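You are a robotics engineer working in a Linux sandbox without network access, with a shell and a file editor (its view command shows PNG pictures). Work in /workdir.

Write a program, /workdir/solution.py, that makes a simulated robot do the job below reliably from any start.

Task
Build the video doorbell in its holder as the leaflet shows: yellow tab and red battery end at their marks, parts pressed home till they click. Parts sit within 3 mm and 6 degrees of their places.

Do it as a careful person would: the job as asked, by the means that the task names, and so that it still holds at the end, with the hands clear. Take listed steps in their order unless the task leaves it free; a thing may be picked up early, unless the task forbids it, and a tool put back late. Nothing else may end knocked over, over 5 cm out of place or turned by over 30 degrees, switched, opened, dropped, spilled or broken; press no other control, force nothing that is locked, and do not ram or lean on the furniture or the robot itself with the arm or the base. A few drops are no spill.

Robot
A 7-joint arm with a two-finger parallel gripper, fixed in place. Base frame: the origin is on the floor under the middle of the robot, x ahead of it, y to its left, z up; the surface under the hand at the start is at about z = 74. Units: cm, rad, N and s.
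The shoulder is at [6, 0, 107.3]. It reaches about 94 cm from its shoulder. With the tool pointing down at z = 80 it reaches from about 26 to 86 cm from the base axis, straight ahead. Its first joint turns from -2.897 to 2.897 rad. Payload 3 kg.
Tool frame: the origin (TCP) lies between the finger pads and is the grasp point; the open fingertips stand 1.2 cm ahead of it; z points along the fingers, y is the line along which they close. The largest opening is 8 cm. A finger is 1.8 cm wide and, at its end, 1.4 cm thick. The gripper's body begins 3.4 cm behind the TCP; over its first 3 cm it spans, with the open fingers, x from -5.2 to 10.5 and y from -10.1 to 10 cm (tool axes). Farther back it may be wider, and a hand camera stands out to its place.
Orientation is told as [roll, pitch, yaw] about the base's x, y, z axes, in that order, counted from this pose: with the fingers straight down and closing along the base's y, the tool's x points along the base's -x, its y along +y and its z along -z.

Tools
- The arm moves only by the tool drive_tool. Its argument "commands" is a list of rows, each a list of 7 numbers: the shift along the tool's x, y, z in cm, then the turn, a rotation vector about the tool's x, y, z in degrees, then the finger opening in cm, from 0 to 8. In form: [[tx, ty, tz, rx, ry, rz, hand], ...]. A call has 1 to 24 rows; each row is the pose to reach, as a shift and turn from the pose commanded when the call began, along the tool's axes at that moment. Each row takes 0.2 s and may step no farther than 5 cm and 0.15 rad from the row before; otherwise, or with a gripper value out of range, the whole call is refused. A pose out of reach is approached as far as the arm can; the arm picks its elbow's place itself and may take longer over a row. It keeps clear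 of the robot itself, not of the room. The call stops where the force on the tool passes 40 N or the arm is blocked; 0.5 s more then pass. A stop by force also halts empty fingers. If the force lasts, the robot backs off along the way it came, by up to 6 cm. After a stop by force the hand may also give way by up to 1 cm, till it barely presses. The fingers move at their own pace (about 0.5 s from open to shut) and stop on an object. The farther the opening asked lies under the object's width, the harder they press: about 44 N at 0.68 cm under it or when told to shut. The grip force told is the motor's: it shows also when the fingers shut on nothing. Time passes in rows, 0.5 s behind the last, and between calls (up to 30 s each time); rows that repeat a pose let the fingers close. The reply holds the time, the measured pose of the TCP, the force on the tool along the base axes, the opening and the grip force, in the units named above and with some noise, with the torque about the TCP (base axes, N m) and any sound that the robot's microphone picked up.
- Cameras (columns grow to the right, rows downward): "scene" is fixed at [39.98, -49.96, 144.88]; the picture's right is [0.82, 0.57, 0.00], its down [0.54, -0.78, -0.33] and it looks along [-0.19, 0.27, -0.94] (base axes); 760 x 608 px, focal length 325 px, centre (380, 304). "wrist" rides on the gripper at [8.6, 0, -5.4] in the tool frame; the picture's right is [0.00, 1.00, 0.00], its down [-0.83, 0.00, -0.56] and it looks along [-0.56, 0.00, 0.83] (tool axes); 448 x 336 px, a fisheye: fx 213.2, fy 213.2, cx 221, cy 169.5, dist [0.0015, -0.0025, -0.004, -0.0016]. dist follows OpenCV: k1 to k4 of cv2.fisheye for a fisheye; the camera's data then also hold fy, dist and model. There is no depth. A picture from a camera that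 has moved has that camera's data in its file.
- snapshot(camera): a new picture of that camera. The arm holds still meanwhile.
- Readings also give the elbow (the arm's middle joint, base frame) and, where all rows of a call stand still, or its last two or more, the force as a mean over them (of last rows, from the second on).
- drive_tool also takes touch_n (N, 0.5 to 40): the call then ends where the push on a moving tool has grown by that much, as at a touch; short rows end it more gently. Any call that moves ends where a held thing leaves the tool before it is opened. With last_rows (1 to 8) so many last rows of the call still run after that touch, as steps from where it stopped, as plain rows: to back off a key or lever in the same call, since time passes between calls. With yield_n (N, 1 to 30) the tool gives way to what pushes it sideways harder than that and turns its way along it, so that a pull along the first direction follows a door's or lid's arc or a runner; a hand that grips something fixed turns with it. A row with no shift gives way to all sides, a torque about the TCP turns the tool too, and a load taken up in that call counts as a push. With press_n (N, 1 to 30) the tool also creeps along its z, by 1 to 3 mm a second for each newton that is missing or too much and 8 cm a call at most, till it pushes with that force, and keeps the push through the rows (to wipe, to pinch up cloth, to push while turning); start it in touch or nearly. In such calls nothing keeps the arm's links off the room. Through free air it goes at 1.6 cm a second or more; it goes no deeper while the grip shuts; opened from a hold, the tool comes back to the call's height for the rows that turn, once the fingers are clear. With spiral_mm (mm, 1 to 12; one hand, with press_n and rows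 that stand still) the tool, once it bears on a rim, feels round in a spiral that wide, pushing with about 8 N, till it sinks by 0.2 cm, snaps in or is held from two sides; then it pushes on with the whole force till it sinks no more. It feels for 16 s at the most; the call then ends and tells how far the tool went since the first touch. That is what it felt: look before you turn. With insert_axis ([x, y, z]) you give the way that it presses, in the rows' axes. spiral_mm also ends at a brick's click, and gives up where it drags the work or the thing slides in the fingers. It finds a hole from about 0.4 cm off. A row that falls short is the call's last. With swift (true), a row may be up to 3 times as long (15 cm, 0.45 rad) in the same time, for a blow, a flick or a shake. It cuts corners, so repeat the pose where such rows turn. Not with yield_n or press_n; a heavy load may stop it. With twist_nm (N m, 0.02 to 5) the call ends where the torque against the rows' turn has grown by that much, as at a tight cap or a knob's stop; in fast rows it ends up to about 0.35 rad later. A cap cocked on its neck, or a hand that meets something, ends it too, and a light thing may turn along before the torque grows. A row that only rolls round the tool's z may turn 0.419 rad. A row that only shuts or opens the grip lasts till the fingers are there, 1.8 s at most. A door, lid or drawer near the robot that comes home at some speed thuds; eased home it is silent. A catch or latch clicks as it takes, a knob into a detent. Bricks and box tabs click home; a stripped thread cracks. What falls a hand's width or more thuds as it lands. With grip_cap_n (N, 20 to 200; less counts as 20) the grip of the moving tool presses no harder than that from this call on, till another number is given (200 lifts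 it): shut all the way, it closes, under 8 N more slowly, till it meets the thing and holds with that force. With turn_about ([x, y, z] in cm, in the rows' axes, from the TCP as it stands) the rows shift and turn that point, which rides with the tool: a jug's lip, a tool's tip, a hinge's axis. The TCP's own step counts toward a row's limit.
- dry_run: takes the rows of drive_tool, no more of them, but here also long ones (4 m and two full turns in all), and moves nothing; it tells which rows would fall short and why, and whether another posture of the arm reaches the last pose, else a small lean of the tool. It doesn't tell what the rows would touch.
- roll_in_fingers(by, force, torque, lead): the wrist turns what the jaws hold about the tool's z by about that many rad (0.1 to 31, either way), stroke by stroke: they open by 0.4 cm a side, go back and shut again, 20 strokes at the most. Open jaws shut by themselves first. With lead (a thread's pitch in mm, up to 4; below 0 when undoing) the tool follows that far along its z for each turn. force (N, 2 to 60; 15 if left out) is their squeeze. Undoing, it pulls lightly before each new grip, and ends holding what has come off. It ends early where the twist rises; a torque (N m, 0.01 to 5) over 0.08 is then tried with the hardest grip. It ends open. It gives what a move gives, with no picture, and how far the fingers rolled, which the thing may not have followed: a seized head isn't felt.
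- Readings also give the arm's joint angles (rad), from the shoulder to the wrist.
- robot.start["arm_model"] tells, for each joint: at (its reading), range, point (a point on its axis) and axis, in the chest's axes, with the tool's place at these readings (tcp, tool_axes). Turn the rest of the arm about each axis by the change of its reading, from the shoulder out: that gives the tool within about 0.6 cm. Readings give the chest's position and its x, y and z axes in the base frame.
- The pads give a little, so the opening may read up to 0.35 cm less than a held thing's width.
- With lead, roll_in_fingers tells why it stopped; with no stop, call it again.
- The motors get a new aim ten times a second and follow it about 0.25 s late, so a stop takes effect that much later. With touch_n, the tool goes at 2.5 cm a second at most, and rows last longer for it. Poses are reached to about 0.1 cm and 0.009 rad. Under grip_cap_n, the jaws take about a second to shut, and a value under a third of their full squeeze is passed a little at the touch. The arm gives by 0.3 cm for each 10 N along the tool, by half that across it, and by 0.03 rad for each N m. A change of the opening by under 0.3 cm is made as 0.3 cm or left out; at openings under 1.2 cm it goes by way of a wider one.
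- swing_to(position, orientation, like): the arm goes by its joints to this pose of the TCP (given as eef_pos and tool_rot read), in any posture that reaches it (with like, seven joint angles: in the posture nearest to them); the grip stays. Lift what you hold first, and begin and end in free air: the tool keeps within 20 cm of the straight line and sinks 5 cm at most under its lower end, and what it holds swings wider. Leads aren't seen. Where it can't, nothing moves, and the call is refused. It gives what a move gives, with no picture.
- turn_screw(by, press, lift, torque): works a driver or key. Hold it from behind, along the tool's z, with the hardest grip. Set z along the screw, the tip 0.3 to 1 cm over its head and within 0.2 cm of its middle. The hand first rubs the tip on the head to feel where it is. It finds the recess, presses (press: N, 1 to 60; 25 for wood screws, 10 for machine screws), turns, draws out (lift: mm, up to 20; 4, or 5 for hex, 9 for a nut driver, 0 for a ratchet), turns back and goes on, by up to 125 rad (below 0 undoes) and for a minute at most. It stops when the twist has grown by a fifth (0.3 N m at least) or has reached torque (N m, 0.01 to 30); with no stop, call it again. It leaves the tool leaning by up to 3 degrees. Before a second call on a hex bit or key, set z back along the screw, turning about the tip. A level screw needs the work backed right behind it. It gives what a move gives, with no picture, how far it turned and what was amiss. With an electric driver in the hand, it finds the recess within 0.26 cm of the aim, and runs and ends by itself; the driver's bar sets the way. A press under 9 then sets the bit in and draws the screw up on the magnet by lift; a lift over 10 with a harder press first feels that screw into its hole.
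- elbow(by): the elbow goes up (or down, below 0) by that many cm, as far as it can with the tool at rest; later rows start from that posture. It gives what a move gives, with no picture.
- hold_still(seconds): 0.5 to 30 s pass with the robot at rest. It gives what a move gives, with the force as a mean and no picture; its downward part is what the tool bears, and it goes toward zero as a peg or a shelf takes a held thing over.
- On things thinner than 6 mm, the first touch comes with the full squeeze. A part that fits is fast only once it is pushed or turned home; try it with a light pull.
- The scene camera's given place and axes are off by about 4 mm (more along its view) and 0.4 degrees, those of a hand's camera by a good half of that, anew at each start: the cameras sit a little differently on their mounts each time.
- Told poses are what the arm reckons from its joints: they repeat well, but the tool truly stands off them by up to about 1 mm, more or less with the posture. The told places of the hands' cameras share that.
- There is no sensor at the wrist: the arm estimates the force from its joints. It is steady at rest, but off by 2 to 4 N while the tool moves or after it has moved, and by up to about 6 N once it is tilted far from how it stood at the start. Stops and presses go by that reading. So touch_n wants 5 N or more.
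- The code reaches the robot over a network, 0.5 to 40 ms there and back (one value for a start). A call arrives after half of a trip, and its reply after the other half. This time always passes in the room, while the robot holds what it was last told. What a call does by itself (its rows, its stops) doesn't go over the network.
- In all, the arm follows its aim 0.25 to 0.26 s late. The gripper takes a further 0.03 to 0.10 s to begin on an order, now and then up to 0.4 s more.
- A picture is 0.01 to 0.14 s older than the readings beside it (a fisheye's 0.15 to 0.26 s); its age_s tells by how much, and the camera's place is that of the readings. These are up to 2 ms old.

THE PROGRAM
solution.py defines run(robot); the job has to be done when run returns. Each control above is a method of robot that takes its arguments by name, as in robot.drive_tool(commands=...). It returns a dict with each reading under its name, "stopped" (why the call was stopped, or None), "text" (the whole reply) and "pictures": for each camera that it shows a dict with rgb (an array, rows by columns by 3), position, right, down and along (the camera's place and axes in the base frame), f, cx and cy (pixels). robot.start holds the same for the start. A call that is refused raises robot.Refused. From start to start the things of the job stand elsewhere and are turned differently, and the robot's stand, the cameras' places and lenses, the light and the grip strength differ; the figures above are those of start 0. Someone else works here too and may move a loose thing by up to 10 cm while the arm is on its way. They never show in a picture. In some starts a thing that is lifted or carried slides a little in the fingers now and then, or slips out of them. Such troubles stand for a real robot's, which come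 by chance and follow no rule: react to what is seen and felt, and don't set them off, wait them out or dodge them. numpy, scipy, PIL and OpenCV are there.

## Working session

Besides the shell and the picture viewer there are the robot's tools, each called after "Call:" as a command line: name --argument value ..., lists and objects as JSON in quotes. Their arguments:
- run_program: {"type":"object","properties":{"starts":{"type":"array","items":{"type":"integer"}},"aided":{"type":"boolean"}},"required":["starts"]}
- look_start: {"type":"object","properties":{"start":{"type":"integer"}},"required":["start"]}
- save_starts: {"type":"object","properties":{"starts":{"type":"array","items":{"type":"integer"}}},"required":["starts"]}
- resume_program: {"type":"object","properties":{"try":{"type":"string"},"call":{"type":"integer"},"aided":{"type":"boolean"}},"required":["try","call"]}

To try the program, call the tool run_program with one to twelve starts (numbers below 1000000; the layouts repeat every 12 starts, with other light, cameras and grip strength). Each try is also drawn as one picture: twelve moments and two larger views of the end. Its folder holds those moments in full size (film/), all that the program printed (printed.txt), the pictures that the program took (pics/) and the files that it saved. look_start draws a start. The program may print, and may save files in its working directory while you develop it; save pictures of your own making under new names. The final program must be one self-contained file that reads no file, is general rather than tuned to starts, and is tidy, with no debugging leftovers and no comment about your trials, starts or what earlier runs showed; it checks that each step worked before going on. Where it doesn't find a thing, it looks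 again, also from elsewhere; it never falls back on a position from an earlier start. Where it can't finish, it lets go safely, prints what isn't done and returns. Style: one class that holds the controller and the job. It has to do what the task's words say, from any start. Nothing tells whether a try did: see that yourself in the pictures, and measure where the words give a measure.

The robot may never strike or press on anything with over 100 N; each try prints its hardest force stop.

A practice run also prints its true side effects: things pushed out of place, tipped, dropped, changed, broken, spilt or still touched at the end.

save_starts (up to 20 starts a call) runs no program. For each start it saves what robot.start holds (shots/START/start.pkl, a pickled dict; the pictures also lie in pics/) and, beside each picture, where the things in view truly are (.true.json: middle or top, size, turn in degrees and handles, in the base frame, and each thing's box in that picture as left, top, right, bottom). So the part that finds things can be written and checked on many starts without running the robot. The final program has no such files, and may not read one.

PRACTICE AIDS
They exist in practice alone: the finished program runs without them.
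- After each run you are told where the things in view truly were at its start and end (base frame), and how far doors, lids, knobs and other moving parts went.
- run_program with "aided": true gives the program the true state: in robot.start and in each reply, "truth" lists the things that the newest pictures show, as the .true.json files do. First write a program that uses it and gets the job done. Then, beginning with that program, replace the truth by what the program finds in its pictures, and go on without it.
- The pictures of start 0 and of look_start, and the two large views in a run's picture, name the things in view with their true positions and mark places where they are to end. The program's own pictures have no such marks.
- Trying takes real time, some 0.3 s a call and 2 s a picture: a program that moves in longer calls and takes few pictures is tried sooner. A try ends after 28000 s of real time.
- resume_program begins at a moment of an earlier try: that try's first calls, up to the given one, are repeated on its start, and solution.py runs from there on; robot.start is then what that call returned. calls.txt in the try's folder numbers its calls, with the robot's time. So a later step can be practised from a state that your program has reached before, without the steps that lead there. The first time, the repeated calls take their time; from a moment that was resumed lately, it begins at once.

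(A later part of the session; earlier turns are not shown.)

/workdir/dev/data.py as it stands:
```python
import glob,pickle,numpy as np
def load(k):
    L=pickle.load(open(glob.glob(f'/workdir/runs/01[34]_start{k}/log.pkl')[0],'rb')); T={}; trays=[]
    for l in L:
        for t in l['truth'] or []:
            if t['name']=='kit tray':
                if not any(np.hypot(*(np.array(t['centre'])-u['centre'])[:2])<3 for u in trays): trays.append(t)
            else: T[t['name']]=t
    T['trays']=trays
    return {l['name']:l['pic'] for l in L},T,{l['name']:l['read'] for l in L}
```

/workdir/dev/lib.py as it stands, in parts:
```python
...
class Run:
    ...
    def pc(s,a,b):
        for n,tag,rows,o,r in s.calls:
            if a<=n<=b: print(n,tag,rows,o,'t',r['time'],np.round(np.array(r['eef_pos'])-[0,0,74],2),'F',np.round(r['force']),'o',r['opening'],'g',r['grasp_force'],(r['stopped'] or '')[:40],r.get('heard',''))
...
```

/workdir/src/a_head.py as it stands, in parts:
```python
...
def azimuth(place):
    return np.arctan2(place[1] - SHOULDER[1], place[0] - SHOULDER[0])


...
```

```bash
cd /workdir/src; cat e_job.py
```

```text
    # ------------------------------------------------------------------ taking and setting down

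    def grasp(self, name, number, flip, departures):
        """A way to take a part as it lies, with a cost for all but the room around it."""
        hold, part = PARTS[name].grips[number], self.poses[name]
        turn, pitch, twist, roll, along, aside, off, shallower, wider = departures
        if LOOKS[name][1] == 0:
            part, turn, twist = part @ frame(turn=turn * UP), 0, 0
        elif hold.across is None:
            twist = 0
        else:
            turn = hold.across - Y
        pads = part @ frame(hold.at, (turn + flip) * UP) @ frame((along * hold.leeway, 0, 0))
        hand = frame(turn=(0, pitch, 0)) @ TOOL_DOWN @ frame((aside, 0, hold.depth * (1 - abs(shallower)) - FINGERTIP))
        tool = pads @ frame((0, off, 0), (roll, 0, twist)) @ hand
        direct = number == 0 and not np.any(departures[1:-1])
        lean, strain = np.pi - tilt(tool), self.strain(tool)
        cost = (3 * (not direct) + 0.3 * number + COSTS @ np.abs(departures) + lean + 1.5 * strain
                + 30 * (max(0, lean - 0.85) + max(0, strain - 0.9))
                + 0.1 * abs(self.yaw_and_lean(tool)[0] - azimuth(tool[:3, 3]) - 0.4))
        return Record(name=name, kind=(number, flip), departures=departures, direct=direct, cost=cost, strain=strain,
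                      tool=tool, pose=np.linalg.inv(pads @ hand) @ part, width=hold.width, twist=twist,
                      opening=hold.width + 1.1 + 2 * wider + 1.5 * abs(twist))

    def ranked(self, grasps):
        """Grasps by their whole cost, which counts the room that they leave on the way in."""
        rooms = [self.rooms([grasp.tool @ frame((0, 0, -back)) for grasp in grasps], [grasp.opening for grasp in grasps])
                 for back in (0, 1.2)]
        for grasp, room in zip(grasps, np.min(rooms, axis=0)):
            grasp.room = room
            grasp.cost += 10 * max(0, 0.3 - room) + 30 * max(0, 0.12 - room)
        return sorted(grasps, key=lambda grasp: grasp.cost)

    def plan_grasp(self, name):
        """The grasp with which the part goes in. Without room for that, it searches for one to move the part."""
        kinds = list(product(range(len(PARTS[name].grips)), (0, np.pi)))
        turns = np.arange(24) * np.pi / 12 if PARTS[name].grips[0].across is None else [0]
        best = self.ranked([self.grasp(name, *kind, np.r_[turn, np.zeros(len(RANGES) - 2), wider])
                            for kind in kinds[:2] for turn in turns for wider in (0, -0.25)])[:1]
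        if best[0].cost > 3:
            for kind in kinds:
                tries = self.random.uniform(-RANGES, RANGES, (2500, len(RANGES)))
                tries[:, 2:] *= self.random.random((len(tries), len(RANGES) - 2))
                elite = sorted((self.grasp(name, *kind, row) for row in tries), key=lambda grasp: grasp.cost)
                elite = self.ranked(elite[:600])[:20]
                for step in 0.5 * 0.75 ** np.arange(8):
                    tries = np.repeat([grasp.departures for grasp in elite], 12, axis=0)
                    tries += step * np.minimum(RANGES, 0.6) * self.random.normal(size=tries.shape)
                    offspring = self.ranked([self.grasp(name, *kind, row) for row in np.clip(tries, -RANGES, RANGES)])
                    elite = sorted(elite + offspring, key=lambda grasp: grasp.cost)[:20]
                best.append(elite[0])
        best = min(best, key=lambda grasp: grasp.cost)
        if best.room < -0.1 or best.strain > 1.2:
            raise RuntimeError(f"there is no room to take the {name}")
        return best

    def pick(self, name):
        """Finds a part, takes it and lifts it."""
        found = self.locate(name)
        grasp = self.plan_grasp(name)
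        self.hand = grasp.opening
        view = self.look(grasp.tool @ frame((0, 0, -6.5)))
        pose = self.fit(name, [*found.views, view], self.poses[name], found.level).pose
        if self.refine(SHAPES[name], [view], pose, np.full(6, 1e-3), (2,))[1] < 0.35:
            raise RuntimeError(f"the {name} is not where it was")
        goal = pose @ np.linalg.inv(self.poses[name]) @ grasp.tool
        self.poses[name] = pose
        if self.move(goal @ frame((0, 0, -2.2)), 2.2):
            self.move(goal, 0.45, touch_n=7)
        miss = (np.linalg.inv(goal) @ self.measured())[:3, 3]
        if miss[2] < -0.25:
            self.snags += [self.measured() @ frame((0, side * (grasp.opening / 2 + 0.7), FINGERTIP)) @ TOOL_DOWN
                           for side in (-1, 1)]
            raise RuntimeError(f"a finger met something beside the {name}")
        self.hand = 0.0
        self.stay(7, grip_cap_n=20 if name == "seal" else 45)
        opening = self.reading["opening"]
        if opening < 0.15 or abs(opening - grasp.width) > 0.3 + 2 * abs(grasp.twist):
            raise RuntimeError(f"the fingers did not close on the {name} as planned")
        miss = (np.linalg.inv(goal) @ self.measured())[:3, 3]
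        grasp.pose, grasp.width = frame(-miss * (1, 0, 1)) @ grasp.pose, opening
        self.held = grasp
        del self.poses[name]
        self.lift()

    def lift(self):
        """Raises the hand, with what it holds, clear of the things on the table."""
        points = carry(self.tool, FINGER_POINTS)
        if self.held:
            points = np.r_[points, carry(self.tool @ self.held.pose, self.corners(self.held.name))]
        distance = TABLE_Z + CARRY_HEIGHT - points[:, 2].min()
        if distance > 0:
            self.rise(distance)

    def check_hold(self):
        """Measures how the held part sits in the fingers, where it may have slid down."""
        view, held = self.look(), self.held
        spread = np.r_[np.abs(held.pose[:3, :3].T) @ (0.04, 0.05, 0.15), 0.005, 0.005, 0.005]
        fits = []
        for slide in (0, 0.3, 0.6, 0.9):
            pose, support = self.refine(SHAPES[held.name], [view], view.tool @ frame((0, 0, slide)) @ held.pose, spread)
            fits.append((support - 0.08 * (slide > 0), pose))
        held.pose = np.linalg.inv(view.tool) @ max(fits, key=lambda fit: fit[0])[1]

    def release(self):
        name, self.hand = self.held.name, self.held.opening
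        self.poses[name], self.held = self.measured() @ self.held.pose, None
        self.stay(4)
        self.move(self.tool @ frame((0, 0, -2.5)), 1.3)
        self.lift()

    def put_down(self):
        """Sets the held part on a free spot before the holder, as upright as the hand allows."""
        name, holder = self.held.name, self.poses["holder"][:3, 3]
        outward = azimuth(holder)
        spots = carry(frame(holder, outward * UP), lattice((-21, -9), (-24, 24), (0.5, 0.5), step=1.5))
        room = np.minimum(self.room_at(spots), self.span(SHAPES[name])[1] + 4)
        spot = spots[np.argmax(room - 0.05 * np.linalg.norm(spots - holder, axis=1))]
        lean = self.yaw_and_lean(np.linalg.inv(self.held.pose))[1]
        angle = np.linalg.norm(lean)
        lean = carry(frame(turn=-self.yaw_and_lean(np.linalg.inv(self.held.pose))[0] * UP), unit(lean))
        options = []
        for leaning, yaw in product(np.linspace(min(angle, 0.95), 0, 10), outward + np.arange(-3, 6) * np.pi / 6):
            tool = tool_pose(spot, yaw, leaning * carry(frame(turn=yaw * UP), lean))
            corners = carry(tool @ self.held.pose, self.corners(name))
            tool[:3, 3] += (*(spot - corners.mean(0))[:2], TABLE_Z + 0.25 - corners[:, 2].min())
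            if self.strain(tool) < 0.5 and self.clearance([tool], self.held.opening) > 0.2:
                options.append((0.05 * abs(yaw - self.yaw_and_lean(self.tool)[0]) - leaning, len(options), tool))
        goal = min(options)[2] if options else tool_pose(spot + 2 * UP, outward)
        self.lift()
        self.travel(frame(CARRY_HEIGHT * UP) @ goal)
        if self.move(frame(1.2 * UP) @ goal, 2.0):
            self.move(frame(-0.9 * UP) @ goal, 0.25, touch_n=5)
        self.release()

    # ------------------------------------------------------------------ fitting

    def seat(self, name):
        return self.poses["holder"] @ frame(PARTS[name].seat)

    def height(self):
        """How high the held part's underside is in the holder's frame."""
        return (np.linalg.inv(self.poses["holder"]) @ self.measured() @ self.held.pose)[2, 3]

    def insert(self):
        """Brings the held part to its seat, feels for the way in and presses it home."""
        name = self.held.name
        part = PARTS[name]
        seats = [self.seat(name) @ frame(turn=turn * UP) for turn in ((0,) if LOOKS[name][1] > np.pi else (0, np.pi))]
        seat = min(seats, key=lambda seat: abs(self.yaw_and_lean(seat @ np.linalg.inv(self.held.pose))[0]
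                                               - azimuth(seat[:3, 3]) - np.pi / 4))
        push = -UP - BENDING * heading(azimuth(seat[:3, 3]))

        def tool_at(height):
            return frame((height - part.seat[2]) * UP) @ seat @ np.linalg.inv(self.held.pose)

        self.travel(tool_at(CARRY_HEIGHT))
        self.check_hold()
        self.clicked = False
        for _ in range(3):
            self.move(tool_at(part.rim + 1.0), 1.0)
            self.move(tool_at(part.rim + 0.4), 0.3)
            unloaded = self.reading["force"][2]
            self.move(tool_at(part.seat[2] - 0.5), 0.2, touch_n=6)
            if self.height() > part.lodged and not self.clicked:
                self.stay(3, press_n=10, spiral_mm=4)
            if part.clicks and not self.clicked and self.height() < part.lodged + 0.25:
                self.stay(12, press_n=28, insert_axis=(unit(push) @ self.tool[:3, :3]).tolist())
            lodged = self.height() < part.lodged
            self.move(frame(-push * max(self.reading["force"][2] - unloaded - 4, 0) / STIFFNESS) @ self.tool)
            if self.clicked if part.clicks else lodged:
                return
            self.rise(part.rim + 0.6 - self.height(), 0.5)
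        raise RuntimeError(f"the {name} did not go home")

    def review(self, name):
        """Makes sure that a part just fitted sits in its place; in doubt it looks again from elsewhere."""
        shape, seat, above = SHAPES[name], self.seat(name), self.tool.copy()
        above[2, 3] = TABLE_Z + 10
        self.hand = 8.0
        if PARTS[name].clicks and not self.clicked:
            raise RuntimeError(f"the {name} came loose")
        for stands in ([above @ frame((0, side, 0)) for side in (-4, 4)],
                       [self.viewpoint(seat[:3, 3], side) for side in (-5, 5)]):
            views = [self.look(stand) for stand in stands]
            pose = self.refine(shape, views, seat, (0.2, 0.2, 0.2, 0.05, 0.05, 0.05))[0]
            agreement = self.match(shape, views, [pose], 0, min(16, 100 / self.span(shape)[1]), first=SOLID).agreement
            if agreement > 0.35 and np.linalg.norm((pose - seat)[:3, 3]) < 0.4 and tilt(pose) < 0.13:
                self.poses[name] = seat
                return
        raise RuntimeError(f"the {name} does not sit in its place")

    def install(self, name):
        """Fits one part. After a setback it is set down, sought anew and taken again."""
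        for _ in range(8):
            try:
                if self.held:
                    self.put_down()
                self.pick(name)
                if self.held.direct:
                    self.insert()
                    self.release()
                    self.review(name)
                    self.loose.remove(name)
                    return
            except RuntimeError as setback:
                print(f"Setback: {setback}.")
                self.back_off()
        raise RuntimeError(f"the {name} would not go in")

    def back_off(self):
        """Frees empty fingers from what is around them and raises them."""
        if not self.held:
            self.hand = min(8.0, self.reading["opening"] + 0.8)
            self.stay(3)
            self.move(self.tool @ frame((0, 0, -2.5)), 1.3)
            self.lift()

    def build(self):
        try:
            self.take_stock()
            for name in PARTS:
                self.install(name)
            print("The doorbell is built.")
        except (RuntimeError, self.robot.Refused) as trouble:
            print(f"Stopped: {trouble}. Not fitted: {', '.join(self.loose)}.")
            with suppress(RuntimeError, self.robot.Refused):
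                if self.held:
                    self.put_down()
        with suppress(RuntimeError, self.robot.Refused):
            self.rise(max(0.0, TABLE_Z + 20 - self.tool[2, 3]), 4.0)


def run(robot):
    Doorbell(robot).build()
```

```bash
cd /workdir/dev; cat tail.py build.py ed.py lib.py u15.py sm.py tr.sh; ls ../runs
```

```text
# ======================= development tail =======================
import pickle, time, traceback
NAMES={'board':'doorbell board','module':'doorbell module','battery':'battery','speaker':'speaker','button':'bell button','light ring':'light ring','seal':'lens seal','cover':'doorbell cover','bezel':'lens bezel','holder':'doorbell shell'}
class Spy:
    def __init__(s,robot): s.r=robot; s.start=robot.start; s.Refused=robot.Refused; s.truth={}; s.n=0; s.calls=[]; s.out=open('trace.txt','w'); s.t=0; s.tag=''
    def log(s,*a): print(f'{s.n:3d} {s.t:5.1f}',*a,file=s.out,flush=True)
    def know(s,r):
        s.n+=1; s.t=r.get('time',s.t); s.now=r.get('truth') or []
        for t in s.now: s.truth[t['name']]=t
        return r
    def snapshot(s,**k): return s.know(s.r.snapshot(**k))
    def drive_tool(s,**k):
        r=s.know(s.r.drive_tool(**k)); o={a:b for a,b in k.items() if a!='commands'}
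        s.calls.append((s.n,s.tag,len(k['commands']),o,{a:b for a,b in r.items() if a not in('pictures','wrist','scene','truth')}))
        odd=[str(v)[:90] for a,v in r.items() if (a.startswith('out of') or a=='heard' or a=='stopped') and v]
        if odd or 'press_n' in o: s.log('   call',s.tag,o,odd,'F',np.round(r['force']),'z %.2f o %.2f'%(r['eef_pos'][2]-74,r['opening']),'h %.2f'%s.d.height() if s.d.held and s.tag=='insert' and False else '')
        return r
def six(M): return ' '.join(f'{x:.2f}' for x in M[:3,3])+' |'+' '.join(f'{x:.1f}' for x in Rotation.from_matrix(M[:3,:3]).as_rotvec(degrees=True))
class Dev(Doorbell):
    def __init__(s,robot):
        s.spy=Spy(robot); s.spy.d=s; s.shots=[]; s.name=''; super().__init__(s.spy); s.log=s.spy.log
        for m in ('take_stock','calibrate','survey','inspect','pick','check_hold','insert','review','put_down','release'): s.tagged(m)
    def tagged(s,m):
        f=getattr(s,m)
        def g(*a,**k):
            old,s.spy.tag=s.spy.tag,m
            try: return f(*a,**k)
            except RuntimeError as e:
                if not getattr(e,'seen',0): s.log('!!',m,e); e.seen=1
                raise
            finally: s.spy.tag=old
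        setattr(s,m,g)
    def look(s,goal=None):
        v=super().look(goal)
        s.shots.append(dict(n=s.spy.n,tag=s.spy.tag,name=s.name,tool=v.tool,opening=v.opening,cast=s.cast,mount=s.mount,held=s.held and s.held.pose.copy(),poses=dict(s.poses),trays=list(s.trays),loose=list(s.loose),assembly=s.poses.get('holder'),truth=s.spy.now))
        return v
    def err(s,name,pose):
        t=s.spy.truth.get(NAMES[name])
        if not t: return ''
        e=s.middle(name,pose)-t['centre']; y=np.degrees(wrap(np.arctan2(pose[1,0],pose[0,0])-np.radians(t['yaw']))) if LOOKS[name][1] else 0
        return f'[err {e[0]:.1f} {e[1]:.1f} {e[2]:.1f} y{y:.0f} true tilt {t["tilt"]}]'
    def rel(s,name):
        t=s.spy.truth.get(NAMES[name]); h=s.spy.truth.get(NAMES['holder'])
        if not t or not h: return ''
        e=carry(frame(turn=-np.radians(h['yaw'])*UP),np.array(t['centre'])-h['centre'])
        return f'[true {e[0]:.1f} {e[1]:.1f} z{t["foot_top_z"][0]-74:.1f} y{np.degrees(wrap(np.radians(t["yaw"]-h["yaw"]))):.0f} t{t["tilt"]}]'
    def take_stock(s):
        super().take_stock(); s.log('holder',six(s.poses['holder']),s.err('holder',s.poses['holder']),'mount',six(s.mount),'trays',len(s.trays),'missing',[n for n in [*PARTS,'leaflet'] if n not in s.poses])
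    def install(s,name):
        s.name=name; s.log('==',name); super().install(name)
    def inspect(s,name,place):
        r=super().inspect(name,place)
        s.log(' inspect',np.round(place[:2],1),r and f'score {r.score:.2f} level {r.level} z {r.pose[2,3]-74:.2f} tilt {np.degrees(tilt(r.pose)):.0f} '+s.err(name,r.pose)); return r
    def plan_grasp(s,name):
        g=super().plan_grasp(name); s.plan=f'direct {g.direct} cost {g.cost:.1f} lean {180-np.degrees(tilt(g.tool)):.0f} pitch {180-np.degrees(tilt(g.pose)):.0f} strain {s.strain(g.tool):.1f} room {g.room:.2f} kind {g.kind[0]} '+s.err(name,s.poses[name]); return g
    def pick(s,name):
        s.plan=''
        try: super().pick(name)
        finally: s.log(' pick',s.plan,'o',s.reading['opening'])
    def check_hold(s):
        before=s.held.pose.copy(); r=super().check_hold(); s.log(' hold',' '.join('%.2f'%x for x in (s.held.pose-before)[:3,3]))
    def height(s):
        h=super().height(); P=np.linalg.inv(s.seat(s.held.name))@s.measured()@s.held.pose
        if s.spy.n!=getattr(s,'said',0): s.log('   at',f'h {h:.2f} xy {P[0,3]:.2f} {P[1,3]:.2f} F {s.reading["force"][2]:.0f}'); s.said=s.spy.n
        return h
    def insert(s):
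        super().insert(); s.height(); s.log(' insert True')
    def review(s,name):
        s.revs=[]
        try: super().review(name)
        finally: s.log(' review',s.rel(name),s.revs); s.revs=None
    revs=None
    def match(s,shape,views,poses,*a,**k):
        r=super().match(shape,views,poses,*a,**k)
        if s.revs is not None: s.revs.append('agree %.2f '%r.agreement+six(np.linalg.inv(s.seat(s.name))@poses[0]))
        return r
    def put_down(s):
        s.log(' put_down'); super().put_down()
def run(robot):
    d=Dev(robot); t=time.time()
    try: d.build()
    except Exception: print(traceback.format_exc()[-700:])
    d.log('end',round(time.time()-t),'s real',round(time.process_time()),'cpu')
    pickle.dump((d.shots,d.spy.calls),open('log.pkl','wb'))
import glob,sys
s=''.join(open(f).read() for f in sorted(glob.glob('/workdir/src/[a-e]_*.py')))
for t in sys.argv[1:]: s+=open('/workdir/dev/'+t+'.py').read()
compile(s,'s','exec'); open('/workdir/solution.py','w').write(s); print(len(s.splitlines()),'lines')
def sub(f,old,new,count=1):
    p='/workdir/src/'+f; s=open(p).read()
    assert s.count(old)>=1,(f,old[:60]); assert count!=1 or s.count(old)==1,('many',old[:60])
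    open(p,'w').write(s.replace(old,new))
def between(f,a,b,new):
    p='/workdir/src/'+f; s=open(p).read(); i=s.index(a); j=s.index(b,i) if b else len(s)
    open(p,'w').write(s[:i]+new+s[j:])
import os
if os.path.exists('/workdir/v/a.png'): os.remove('/workdir/v/a.png')
import sys,glob,time
from geo import save,grid,gam
from data import *
src=''.join(open(f).read() for f in sorted(glob.glob('/workdir/src/[a-e]_*.py')))
exec(compile(src,'src','exec'))
NAMES={'board':'doorbell board','module':'doorbell module','battery':'battery','speaker':'speaker','button':'bell button','light ring':'light ring','seal':'lens seal','cover':'doorbell cover','bezel':'lens bezel','holder':'doorbell shell'}
def tool(r):
    M=frame(r['eef_pos']); M[:3,:3]=Rotation.from_euler('xyz',r['tool_rot']).as_matrix(); return M@TOOL_DOWN
def views(k):
    P,T,R=load(k); d=Doorbell(Record(start=R['survey_0'])); V={}
    for n in ['survey_2']+list(P):
        if n!='scene': V[n]=d.develop(P[n],tool(R[n]),R[n]['opening']); V[n].raw=P[n]['rgb']
    return d,V,T
def tpose(T,n):
    t=T[NAMES[n]]; return frame([*t['centre'][:2],74 if n=='holder' else t['foot_top_z'][0]],[0,0,np.radians(t['yaw'])])
PAL=np.array([[150,140,100],[110,100,70],[255,150,150],[200,110,110],[255,0,255],[0,0,0],[60,0,0],[255,255,255],[0,160,0],[0,0,255],[0,220,220],[220,0,0],[230,170,0],[255,255,0]],'f4')
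def classimg(v):
    s=(1+(((v.tones[:,:,None]-MEANS)/SPREADS)**2).sum(3)/6)**-4.5/SPREADS.prod(1)**.5; s/=s.sum(2,keepdims=True)
    return ((s@PAL)*(.5+.5*v.usable[...,None])).astype('u1')
def show(d,shape,pose,v,half=None,n=220):
    core,reach=d.span(shape); half=half or reach*.8; c=carry(pose,core); o=d.eye(v); D=np.linalg.norm(c-o); z=(c-o)/D
    r=unit((v.tool@d.mount)[:3,0]-z*(z@(v.tool@d.mount)[:3,0])); dn=np.cross(z,r)
    a,b=np.meshgrid(np.linspace(-half,half,n),np.linspace(-half,half,n))
    im=gam(d.sample(v.raw,d.project(v,c+a[...,None]*r+b[...,None]*dn),cv2.INTER_CUBIC),.65).copy()
    pts,found,nor,w=d.trace(shape,pose,v,1.5)
    if len(pts):
      miss=((d.project(v,carry(pose,pts))-found)*nor).sum(1)
      q=carry(pose,pts)-o; q*=D/(q@z)[:,None]
      for a,b,m,ww in zip(q@r,q@dn,miss,w): cv2.circle(im,(int((half+a)/2/half*(n-1)*16),int((half+b)/2/half*(n-1)*16)),10,(0,255,0) if ww>0 and abs(m)<.7 else (255,0,255),-1,cv2.LINE_AA,4)
    return im
def calib(d,V,T):
    H=[V[f'holder_{i}'] for i in range(7)]
    p,s=d.refine(SHAPES['holder'],H,tpose(T,'holder'),[1,1,.5,.01,.01,.1],radii=(8,6,4,3,2,1.5,1.5),calibrate=True)
    return p,s
def calib(d,V,T):
    H=[V[f'holder_{i}'] for i in range(7)]
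    return d.refine(SHAPES['holder'],H,tpose(T,'holder'),[1,1,.003,.003,.003,.1],radii=(8,6,4,3,2,1.5,1.5),calibrate=True)
def dims(name,cases,spread,calibrate=False,damp=.25,radius=2.5,fixed=(),quiet=False,gain=1.3):
    """cases: (d,views,pose). Linear regression of the block dimensions."""
    shape=SHAPES[name]+[b.hole for b in SHAPES[name] if b.hole]; nb=len(shape); K=7; H=np.eye(nb*K)/damp**2; g=np.zeros(nb*K); cnt=np.zeros(nb); allm=[]
    for i,j in fixed: H[i*K+j,i*K+j]=1e9
    allp=np.vstack([b.rims.reshape(-1,3) for b in shape]); who=np.concatenate([[(i,k,j) for k in (0,1) for j in range(len(b.normals))] for i,b in enumerate(shape)])
    for d,vs,pose in cases:
        Js=[];Ds=[];ms=[];ws=[]
        for v in vs:
            pts,found,nor,w=d.trace(SHAPES[name],pose,v,radius)
            if not len(pts): continue
            f=lambda P,M=pose,mo=None:((d.project(v,carry(M,P),mo)-found)*nor).sum(1)
            m=f(pts); G=np.stack([(f(pts+1e-4*e)-m)/1e-4 for e in np.eye(3)],1)
            J=[(f(pts,pose@frame(1e-4*e[:3],1e-4*e[3:]))-m)/1e-4 for e in np.eye(6)]
            if calibrate: J+=[(f(pts,pose,d.mount@frame(1e-4*e[:3],1e-4*e[3:]))-m)/1e-4 for e in np.eye(6)]
            D=np.zeros((len(pts),nb*K)); dist=np.linalg.norm((pts[:,None]-allp)*[30,30,1],axis=2)
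            for r,(i,k,j) in enumerate(who[dist.argmin(1)]):
                b=shape[i]; n=b.normals[j]; s=np.sign(np.round(pts[r,:2]-b.at,6)); o=i*K; cnt[i]+=w[r]>0
                if b.half[0]==b.half[1]==b.corner: D[r,o]=G[r]@n
                else:
                    D[r,o]=G[r,0]*s[0]*(abs(n[0])>1e-6); D[r,o+1]=G[r,1]*s[1]*(abs(n[1])>1e-6)
                    if min(abs(n[:2]))>1e-6: D[r,o+2]=G[r,:2]@(n[:2]-s)
                if dist[r].min()<1e-6: D[r,o+3+k]=G[r,2]
                if np.any(b.at): D[r,o+5:o+7]=G[r,:2]
            Js.append(np.array(J).T);Ds.append(D);ms.append(m);ws.append(w/(1+(m/.8)**2)); allm.append(m[w>0])
        J,D,m,w=map(np.concatenate,(Js,Ds,ms,ws)); sp=np.r_[spread,[.3]*3+[.01]*3] if calibrate else np.array(spread)
        A=np.linalg.inv(J.T*w@J+np.diag(sp**-2.)); B=D.T*w@J
        H+=D.T*w@D-B@A@B.T; g+=D.T@(w*m)-B@A@(J.T@(w*m))
    x=-np.linalg.solve(H,g).reshape(nb,K); sd=np.sqrt(np.diag(np.linalg.inv(H))).reshape(nb,K)
    if not quiet: print(name,'median miss',np.round(np.median(np.abs(np.concatenate(allm))),2))
    for i,(b,dx,s,c) in enumerate(zip(list(shape),x,sd,cnt)):
        cur=np.r_[b.half,b.corner,b.heights,b.at]; new=cur+np.clip(dx*gain,-.1,.1)*(s<.08)
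        if np.ptp(b.heights)<.06: new[3]=new[4]-np.ptp(b.heights)
        circ=b.half[0]==b.half[1]==b.corner
        shape[i]=block(new[0] if circ else tuple(new[:2]),tuple(new[3:5]),LABELS[b.side],LABELS[b.top],at=tuple(new[5:]),corner=max(.02,min(new[2],*new[:2])) if b.corner>.06 else .05)
        shape[i].hole=b.hole; b.__dict__.update(shape[i].__dict__)
        if not quiet: print('  ',i,LABELS[b.side],int(c),' '.join(f'{n}={a:.2f}{e:+.2f}' for n,a,e,q in zip(['hx','hy','r','z0','z1','x','y'],cur,dx,s) if q<.08))
import json
from PIL import Image
class Run:
    def __init__(s,name):
        s.dir=f'/workdir/runs/{name}/'; s.shots,s.calls=pickle.load(open(s.dir+'log.pkl','rb')); s.by={x['n']:x for x in s.shots}; s.files=dict(zip(s.by,sorted(glob.glob(s.dir+'pics/*_wrist.png'),key=lambda f:int(f.split('/')[-1].split('_')[0]))[1:]))
    def pic(s,n):
        f=s.files[n][:-4]; p=json.load(open(f+'.json')); p['rgb']=np.array(Image.open(f+'.png').convert('RGB')); return p
    def state(s,n):
        x=s.by[n]; d=Doorbell(Record(start=dict(eef_pos=[50,0,90],tool_rot=[0,0,0],opening=x['opening'])))
        d.tool=x['tool']; d.cast=x['cast']; d.mount=x['mount']; d.poses=dict(x['poses']); d.trays=list(x['trays']); d.loose=list(x['loose']); d.assembly=x['assembly']; return d
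    def view(s,d,n):
        x=s.by[n]; p=s.pic(n); v=d.develop(p,x['tool'],x['opening']); v.raw=p['rgb']; return v
    def pc(s,a,b):
        for n,tag,rows,o,r in s.calls:
            if a<=n<=b: print(n,tag,rows,o,'t',r['time'],np.round(np.array(r['eef_pos'])-[0,0,74],2),'F',np.round(r['force']),'o',r['opening'],'g',r['grasp_force'],(r['stopped'] or '')[:40],r.get('heard',''))
def recal(R,n):
    """State of an old run (told-camera convention) with a new calibration."""
    d=R.state(n)
    if abs(d.mount[0,3])<4:
        d.mount=None; H=[R.view(d,x['n']) for x in R.shots if x['tag']=='calibrate']
        h,s=d.refine(SHAPES['holder'],H,d.poses['holder'],(1,1,.003,.003,.003,.1),(8,6,4,3,2,1.5,1.5),calibrate=True); d.poses['holder']=d.assembly=h; d.sup=s
    return d
from lib import *
def strokes(view):
    g=cv2.Sobel(view.rgb,cv2.CV_32F,1,0)+1j*cv2.Sobel(view.rgb,cv2.CV_32F,0,1)
    f=(g**2/(np.abs(g)+20)**1.5).sum(2)
    return np.float32(np.dstack([f.real,f.imag]))
def slide(d,name,pose,a,b):
    hull=cv2.convexHull(np.int32(d.project(a,carry(a.tool@pose,d.corners(name)))))
    mask=cv2.dilate(cv2.fillConvexPoly(np.zeros_like(a.usable),hull,1),np.ones((5,5)))*cv2.erode(a.usable,np.ones((5,5)))
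    s=cv2.matchTemplate(strokes(b),(strokes(a)*mask[...,None])[14:-14,14:-14],cv2.TM_CCORR)
    _,top,_,(i,j)=cv2.minMaxLoc(s); return i-14,j-14,s[13:16,13:16].max()/top,top/((strokes(a)*mask[...,None])**2).sum()
O={n:[] for n in PARTS}
for k in (24,25,27,29,30,31,32,33,34,35):
    R=Run(f'016_start{k}'); S=[x for x in R.shots if x['tag']=='check_hold']; d=recal(R,S[0]['n'])
    for a,b in zip(S,S[1:]):
        if b['n']-a['n']>4: continue
        O[a['name']].append('%d:%d,%d/%.1f/%.1f'%(k,*slide(d,a['name'],a['held'],R.view(d,a['n']),R.view(d,b['n']))))
for n in O: print(n,' '.join(O[n]))
R=Run('018_start24'); S=[x for x in R.shots if x['name']=='button'][:4]; d=R.state(S[2]['n']); V=d.without([R.view(d,x['n']) for x in S[:3]],['holder'])
t=time.time(); f=d.measure('button',V,d.middle('button')); print(f.score,f.level,d.middle('button',f.pose).round(2),f.pose[:3,2].round(2),time.time()-t, d.fit('button',V,d.poses['button'],True).score)
import sys,glob,re,numpy as np
from lib import *
for f in sorted(sum((glob.glob(f'/workdir/runs/{r}*/trace.txt') for r in sys.argv[1:]),[])):
    t=open(f).read(); o=[]
    for sec in t.split('== ')[1:]:
        name=sec.split('\n')[0]; ev=''
        for l in sec.split('\n'):
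            if ' pick ' in l and '!!' not in l: ev+='D' if 'direct True' in l else 'n' if 'direct False' in l else '?'
            if '!!' in l: ev+='!'+('slip' if 'slipped' in l else 'close' if 'close' in l else 'snag' if 'met' in l else 'home' if 'home' in l else 'sit' if 'sit in' in l else 'room' if 'room' in l else 'moved' if 'where' in l else 'sight' if 'sight' in l else 'X')+' '
            if 'call insert' in l: ev+='s' if 'spiral' in l else 'p' if 'press_n' in l else ''
            if "'pop'" in l: ev+='POP'
            m=re.search(r' hold (\S+) (\S+) (\S+)',l)
            if m and abs(float(m[3]))>.15: ev+=f'(z{m[3]})'
            if ' review ' in l and l.count('agree')>1: ev+='R2'
            if 'call survey' in l or 'call inspect' in l or 'call pick {}' in l or 'call review' in l or 'call release' in l: ev+='#'
        o.append(name[:3]+':'+ev)
    print(f.split('/')[-2],t.strip().split('\n')[-1].split()[1]+'s',' '.join(o))
#!/bin/bash
# tr.sh run_start part [maxlines]
awk -v p="== $2" 'index($0,p){f=1;print;next} /== /{f=0} f' /workdir/runs/$1/trace.txt | sed -e "s/stopped in row \([0-9]*\): /r\1 /" -e "s/the force on the tool changed[^']*/touch/" -e "s/; the commanded[^']*//" -e "s/  */ /g" | cut -c1-190 | head -${3:-40}
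002_start1
003_start1
004_start1
005_start1
006_start1
007_start1
008_start1
009_start1
010_start1
011_start1
012_start1
013_start12
013_start15
013_start16
014_start13
014_start14
014_start17
014_start18
014_start19
014_start20
014_start21
014_start22
014_start23
015_start1
016_start24
016_start25
016_start26
016_start27
016_start28
016_start29
016_start30
016_start31
016_start32
016_start33
016_start34
016_start35
017_start26
017_start34
018_start24
018_start26
018_start28
018_start34
```

View /workdir/start0/pics/000_scene.png

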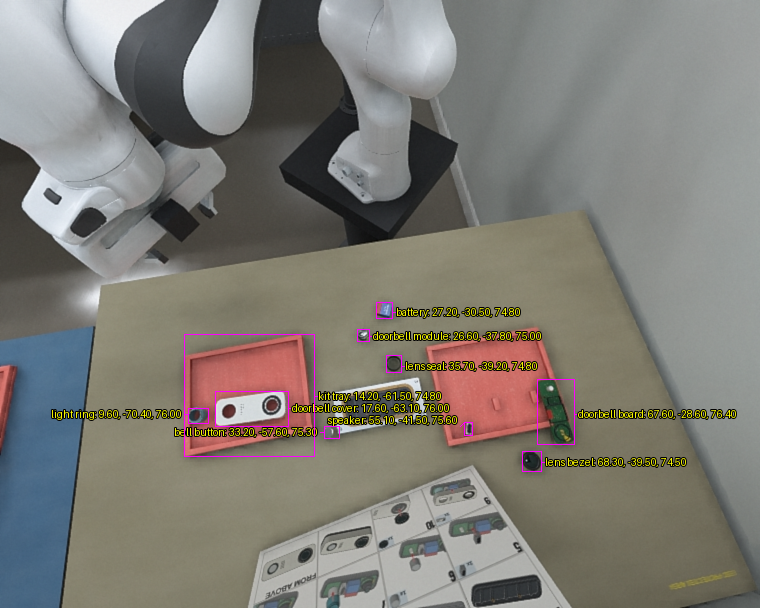

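```bash
cd /workdir/dev; python sm.py 016 018; ls ../runs/018_start24 ../runs/018_start24/film; nproc
```

```text
016_start24 613.3s boa:D mod:DsssDp bat:D(z-0.17)p spe:nD but:D(z0.21)s lig:D sea:D cov:Dp bez:D!close ?!room ?!room n!room ?!room ?!room ?!room ?!room 
016_start25 523.6s boa:D mod:DsssDsp bat:Dp spe:?Ds but:Dp lig:D sea:D cov:Dp bez:Dp
016_start26 121.8s boa:?!room ?!room ?!room ?!room ?!room ?!room ?!room ?!room 
016_start27 553.2s boa:D(z0.16) mod:D!slip Dp bat:nD!slip Dp spe:nD but:D lig:D sea:D cov:Dp bez:Dp
016_start28 234.5s boa:n!close n!close n!close n!close n!close n!close n!close n!close 
016_start29 452.7s boa:D mod:Dp bat:Dsp spe:D but:Dp lig:D!close D sea:D cov:Dp bez:Dp
016_start30 483.2s boa:nD mod:Dp bat:Dsp spe:Ds but:Ds lig:D sea:D cov:D(z0.19)p bez:Dp
016_start31 470.9s boa:D mod:Dp bat:Dp spe:D but:D(z-0.25)(z0.20)p lig:D sea:D cov:Dp bez:DpD(z-0.17)pPOP
016_start32 511.2s boa:D mod:DsssDp bat:Dsp spe:D but:Dp lig:D sea:D cov:Dp bez:Dp
016_start33 446.8s boa:D mod:Dp bat:Ds spe:D but:Dp lig:D sea:D cov:Dp bez:Dp
016_start34 304.6s boa:D(z-0.18) mod:Dp bat:nDsp spe:?!room ?!room ?!room ?!room ?!room ?!room ?!room ?!room 
016_start35 587.5s boa:D!slip Dsss mod:Dsp bat:?D(z0.20)p spe:nDs but:Dp lig:Ds sea:D!close D cov:D(z0.27)p bez:Dp
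018_start24 621.8s boa:D mod:?Dp bat:Dp spe:nn!moved D but:Dspspsp!home Ds lig:D!close ?D!snag D sea:D cov:Dp bez:Dppp!home Dp
018_start26 516.8s boa:nn!close n!close nn?!sight ?!sight ?!sight 
018_start28 467.4s boa:nDR2 mod:Dp bat:D(z-0.20)sp spe:Ds but:Dp lig:nD sea:D cov:Dp bez:Dp
018_start34 427.1s boa:D mod:Dp bat:nDp spe:nDsss!home D(z0.48)sR2!sit #!X ?#!X ?#!X ?#!X ?#!X ?
../runs/018_start24:
calls.txt
film
film.png
log.pkl
pics
printed.txt
solution.py
trace.txt

../runs/018_start24/film:
00_0s.png
01_25s.png
02_64s.png
03_87s.png
04_112s.png
05_142s.png
06_193s.png
07_244s.png
08_323s.png
09_402s.png
10_530s.png
11_622s.png
2
```

```bash
cd /workdir/dev; grep -n -A14 "does not sit" ../runs/018_start34/trace.txt | cut -c1-260 | head -30; python - <<'E'
from lib import *
R=Run('018_start34'); h=R.shots[-1]['poses']['holder']; print('holder',h[:3,3],np.degrees(azimuth(h[:3,3])))
k=[c for c in R.calls if c[4]['stopped'] and 'body' in str(c[4])][0][0]
R.pc(k-4,k+5)
for c in R.calls:
    if c[0]==k: print(c[4])
E
```

```text
73:207 360.5 !! review the speaker does not sit in its place
74-213 365.7  inspect [49.3 43.4] None
75-237 401.7  inspect [-4.7 40.4] None
76-238 414.1    call inspect {} ["row 6 (row 6: the arm would meet the robot's body; short by 2.4 cm and 0.07 rad)"] F [ 2. -1.  1.] z 10.52 o 7.99 
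77-238 414.1 !! inspect the arm was stopped on its way
78-238 414.1  pick  o 7.99
79-240 415.9    call  {} ["row 1 (row 1: the arm would meet the robot's body; short by 1.3 cm and 0.0 rad)"] F [ 1. -1.  0.] z 10.53 o 7.99 
80-241 416.7    call survey {} ["row 1 (row 1: the arm would meet the robot's body; short by 4.5 cm and 0.105 rad)"] F [ 1. -1.  0.] z 10.53 o 7.99 
81-241 416.7 !! survey the arm was stopped on its way
82-241 416.7  pick  o 7.99
83-243 418.5    call  {} ["row 1 (row 1: the arm would meet the robot's body; short by 1.3 cm and 0.0 rad)"] F [ 1. -1.  0.] z 10.53 o 7.99 
84-244 419.3    call survey {} ["row 1 (row 1: the arm would meet the robot's body; short by 4.5 cm and 0.105 rad)"] F [ 1. -0.  0.] z 10.53 o 7.99 
85-244 419.3 !! survey the arm was stopped on its way
86-244 419.3  pick  o 7.99
87-246 421.1    call  {} ["row 1 (row 1: the arm would meet the robot's body; short by 1.3 cm and 0.0 rad)"] F [ 1. -1.  0.] z 10.53 o 7.99 
holder [47.96165177 45.06979144 74.00000441] 47.04532553797301Traceback (most recent call last):
  File "<stdin>", line 3, in <module>
IndexError: list index out of range
```

```bash
cd /workdir/dev; python - <<'E'
from lib import *
R=Run('018_start34')
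R.pc(234,241)
for c in R.calls:
    if c[0] in (238,): print(c[4]['text'][:900])
E
sed -n 236,242p ../runs/018_start34/calls.txt | cut -c1-400
```

```text
234 inspect 19 {} t 400.1 [ 0.47 43.8  10.7 ] F [ 1. -1.  1.] o 7.99 g 0.0  
236 inspect 5 {} t 401.7 [-11.02  40.85  10.52] F [ 1. -1.  1.] o 7.99 g 0.0  
238 inspect 18 {} t 414.1 [ 9.02 26.56 10.52] F [ 2. -1.  1.] o 7.99 g 0.0  
239  3 {} t 415.2 [ 8.97 26.56 10.53] F [ 1. -1.  0.] o 7.99 g 0.0  
240  4 {} t 415.9 [ 8.97 26.56 10.53] F [ 1. -1.  0.] o 7.99 g 0.1  
241 survey 13 {} t 416.7 [ 8.97 26.56 10.53] F [ 1. -1.  0.] o 7.99 g 0.0  
time: 414.1
eef_pos: [9.02, 26.56, 84.52]
tool_rot: [0.003, -0.002, 1.146]
force: [1.5, -0.6, 0.8]
wrist_torque: [0.14, 0.13, 0.2]
opening: 7.99
grasp_force: 0.0
joint angles: [0.511, -0.604, 1.347, 3.033, 1.21, 0.635, -0.463]
elbow: [-12.3, -1.0, 134.39]
out of reach, approached as far as the arm can: row 6 (row 6: the arm would meet the robot's body; short by 2.4 cm and 0.07 rad)
joints allow a turn about the tool's z of: [0.0, -3.142]
chest position: [-0.01, -0.0, 107.3]
chest axes: [[1.0, 0.0, -0.0002], [0.0, 1.0, 0.0], [0.0002, 0.0, 1.0]]
236 401.7 s drive_tool
237 401.7 s snapshot
238 414.1 s drive_tool
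239 415.2 s drive_tool
240 415.9 s drive_tool
241 416.7 s drive_tool
242 417.8 s drive_tool
```

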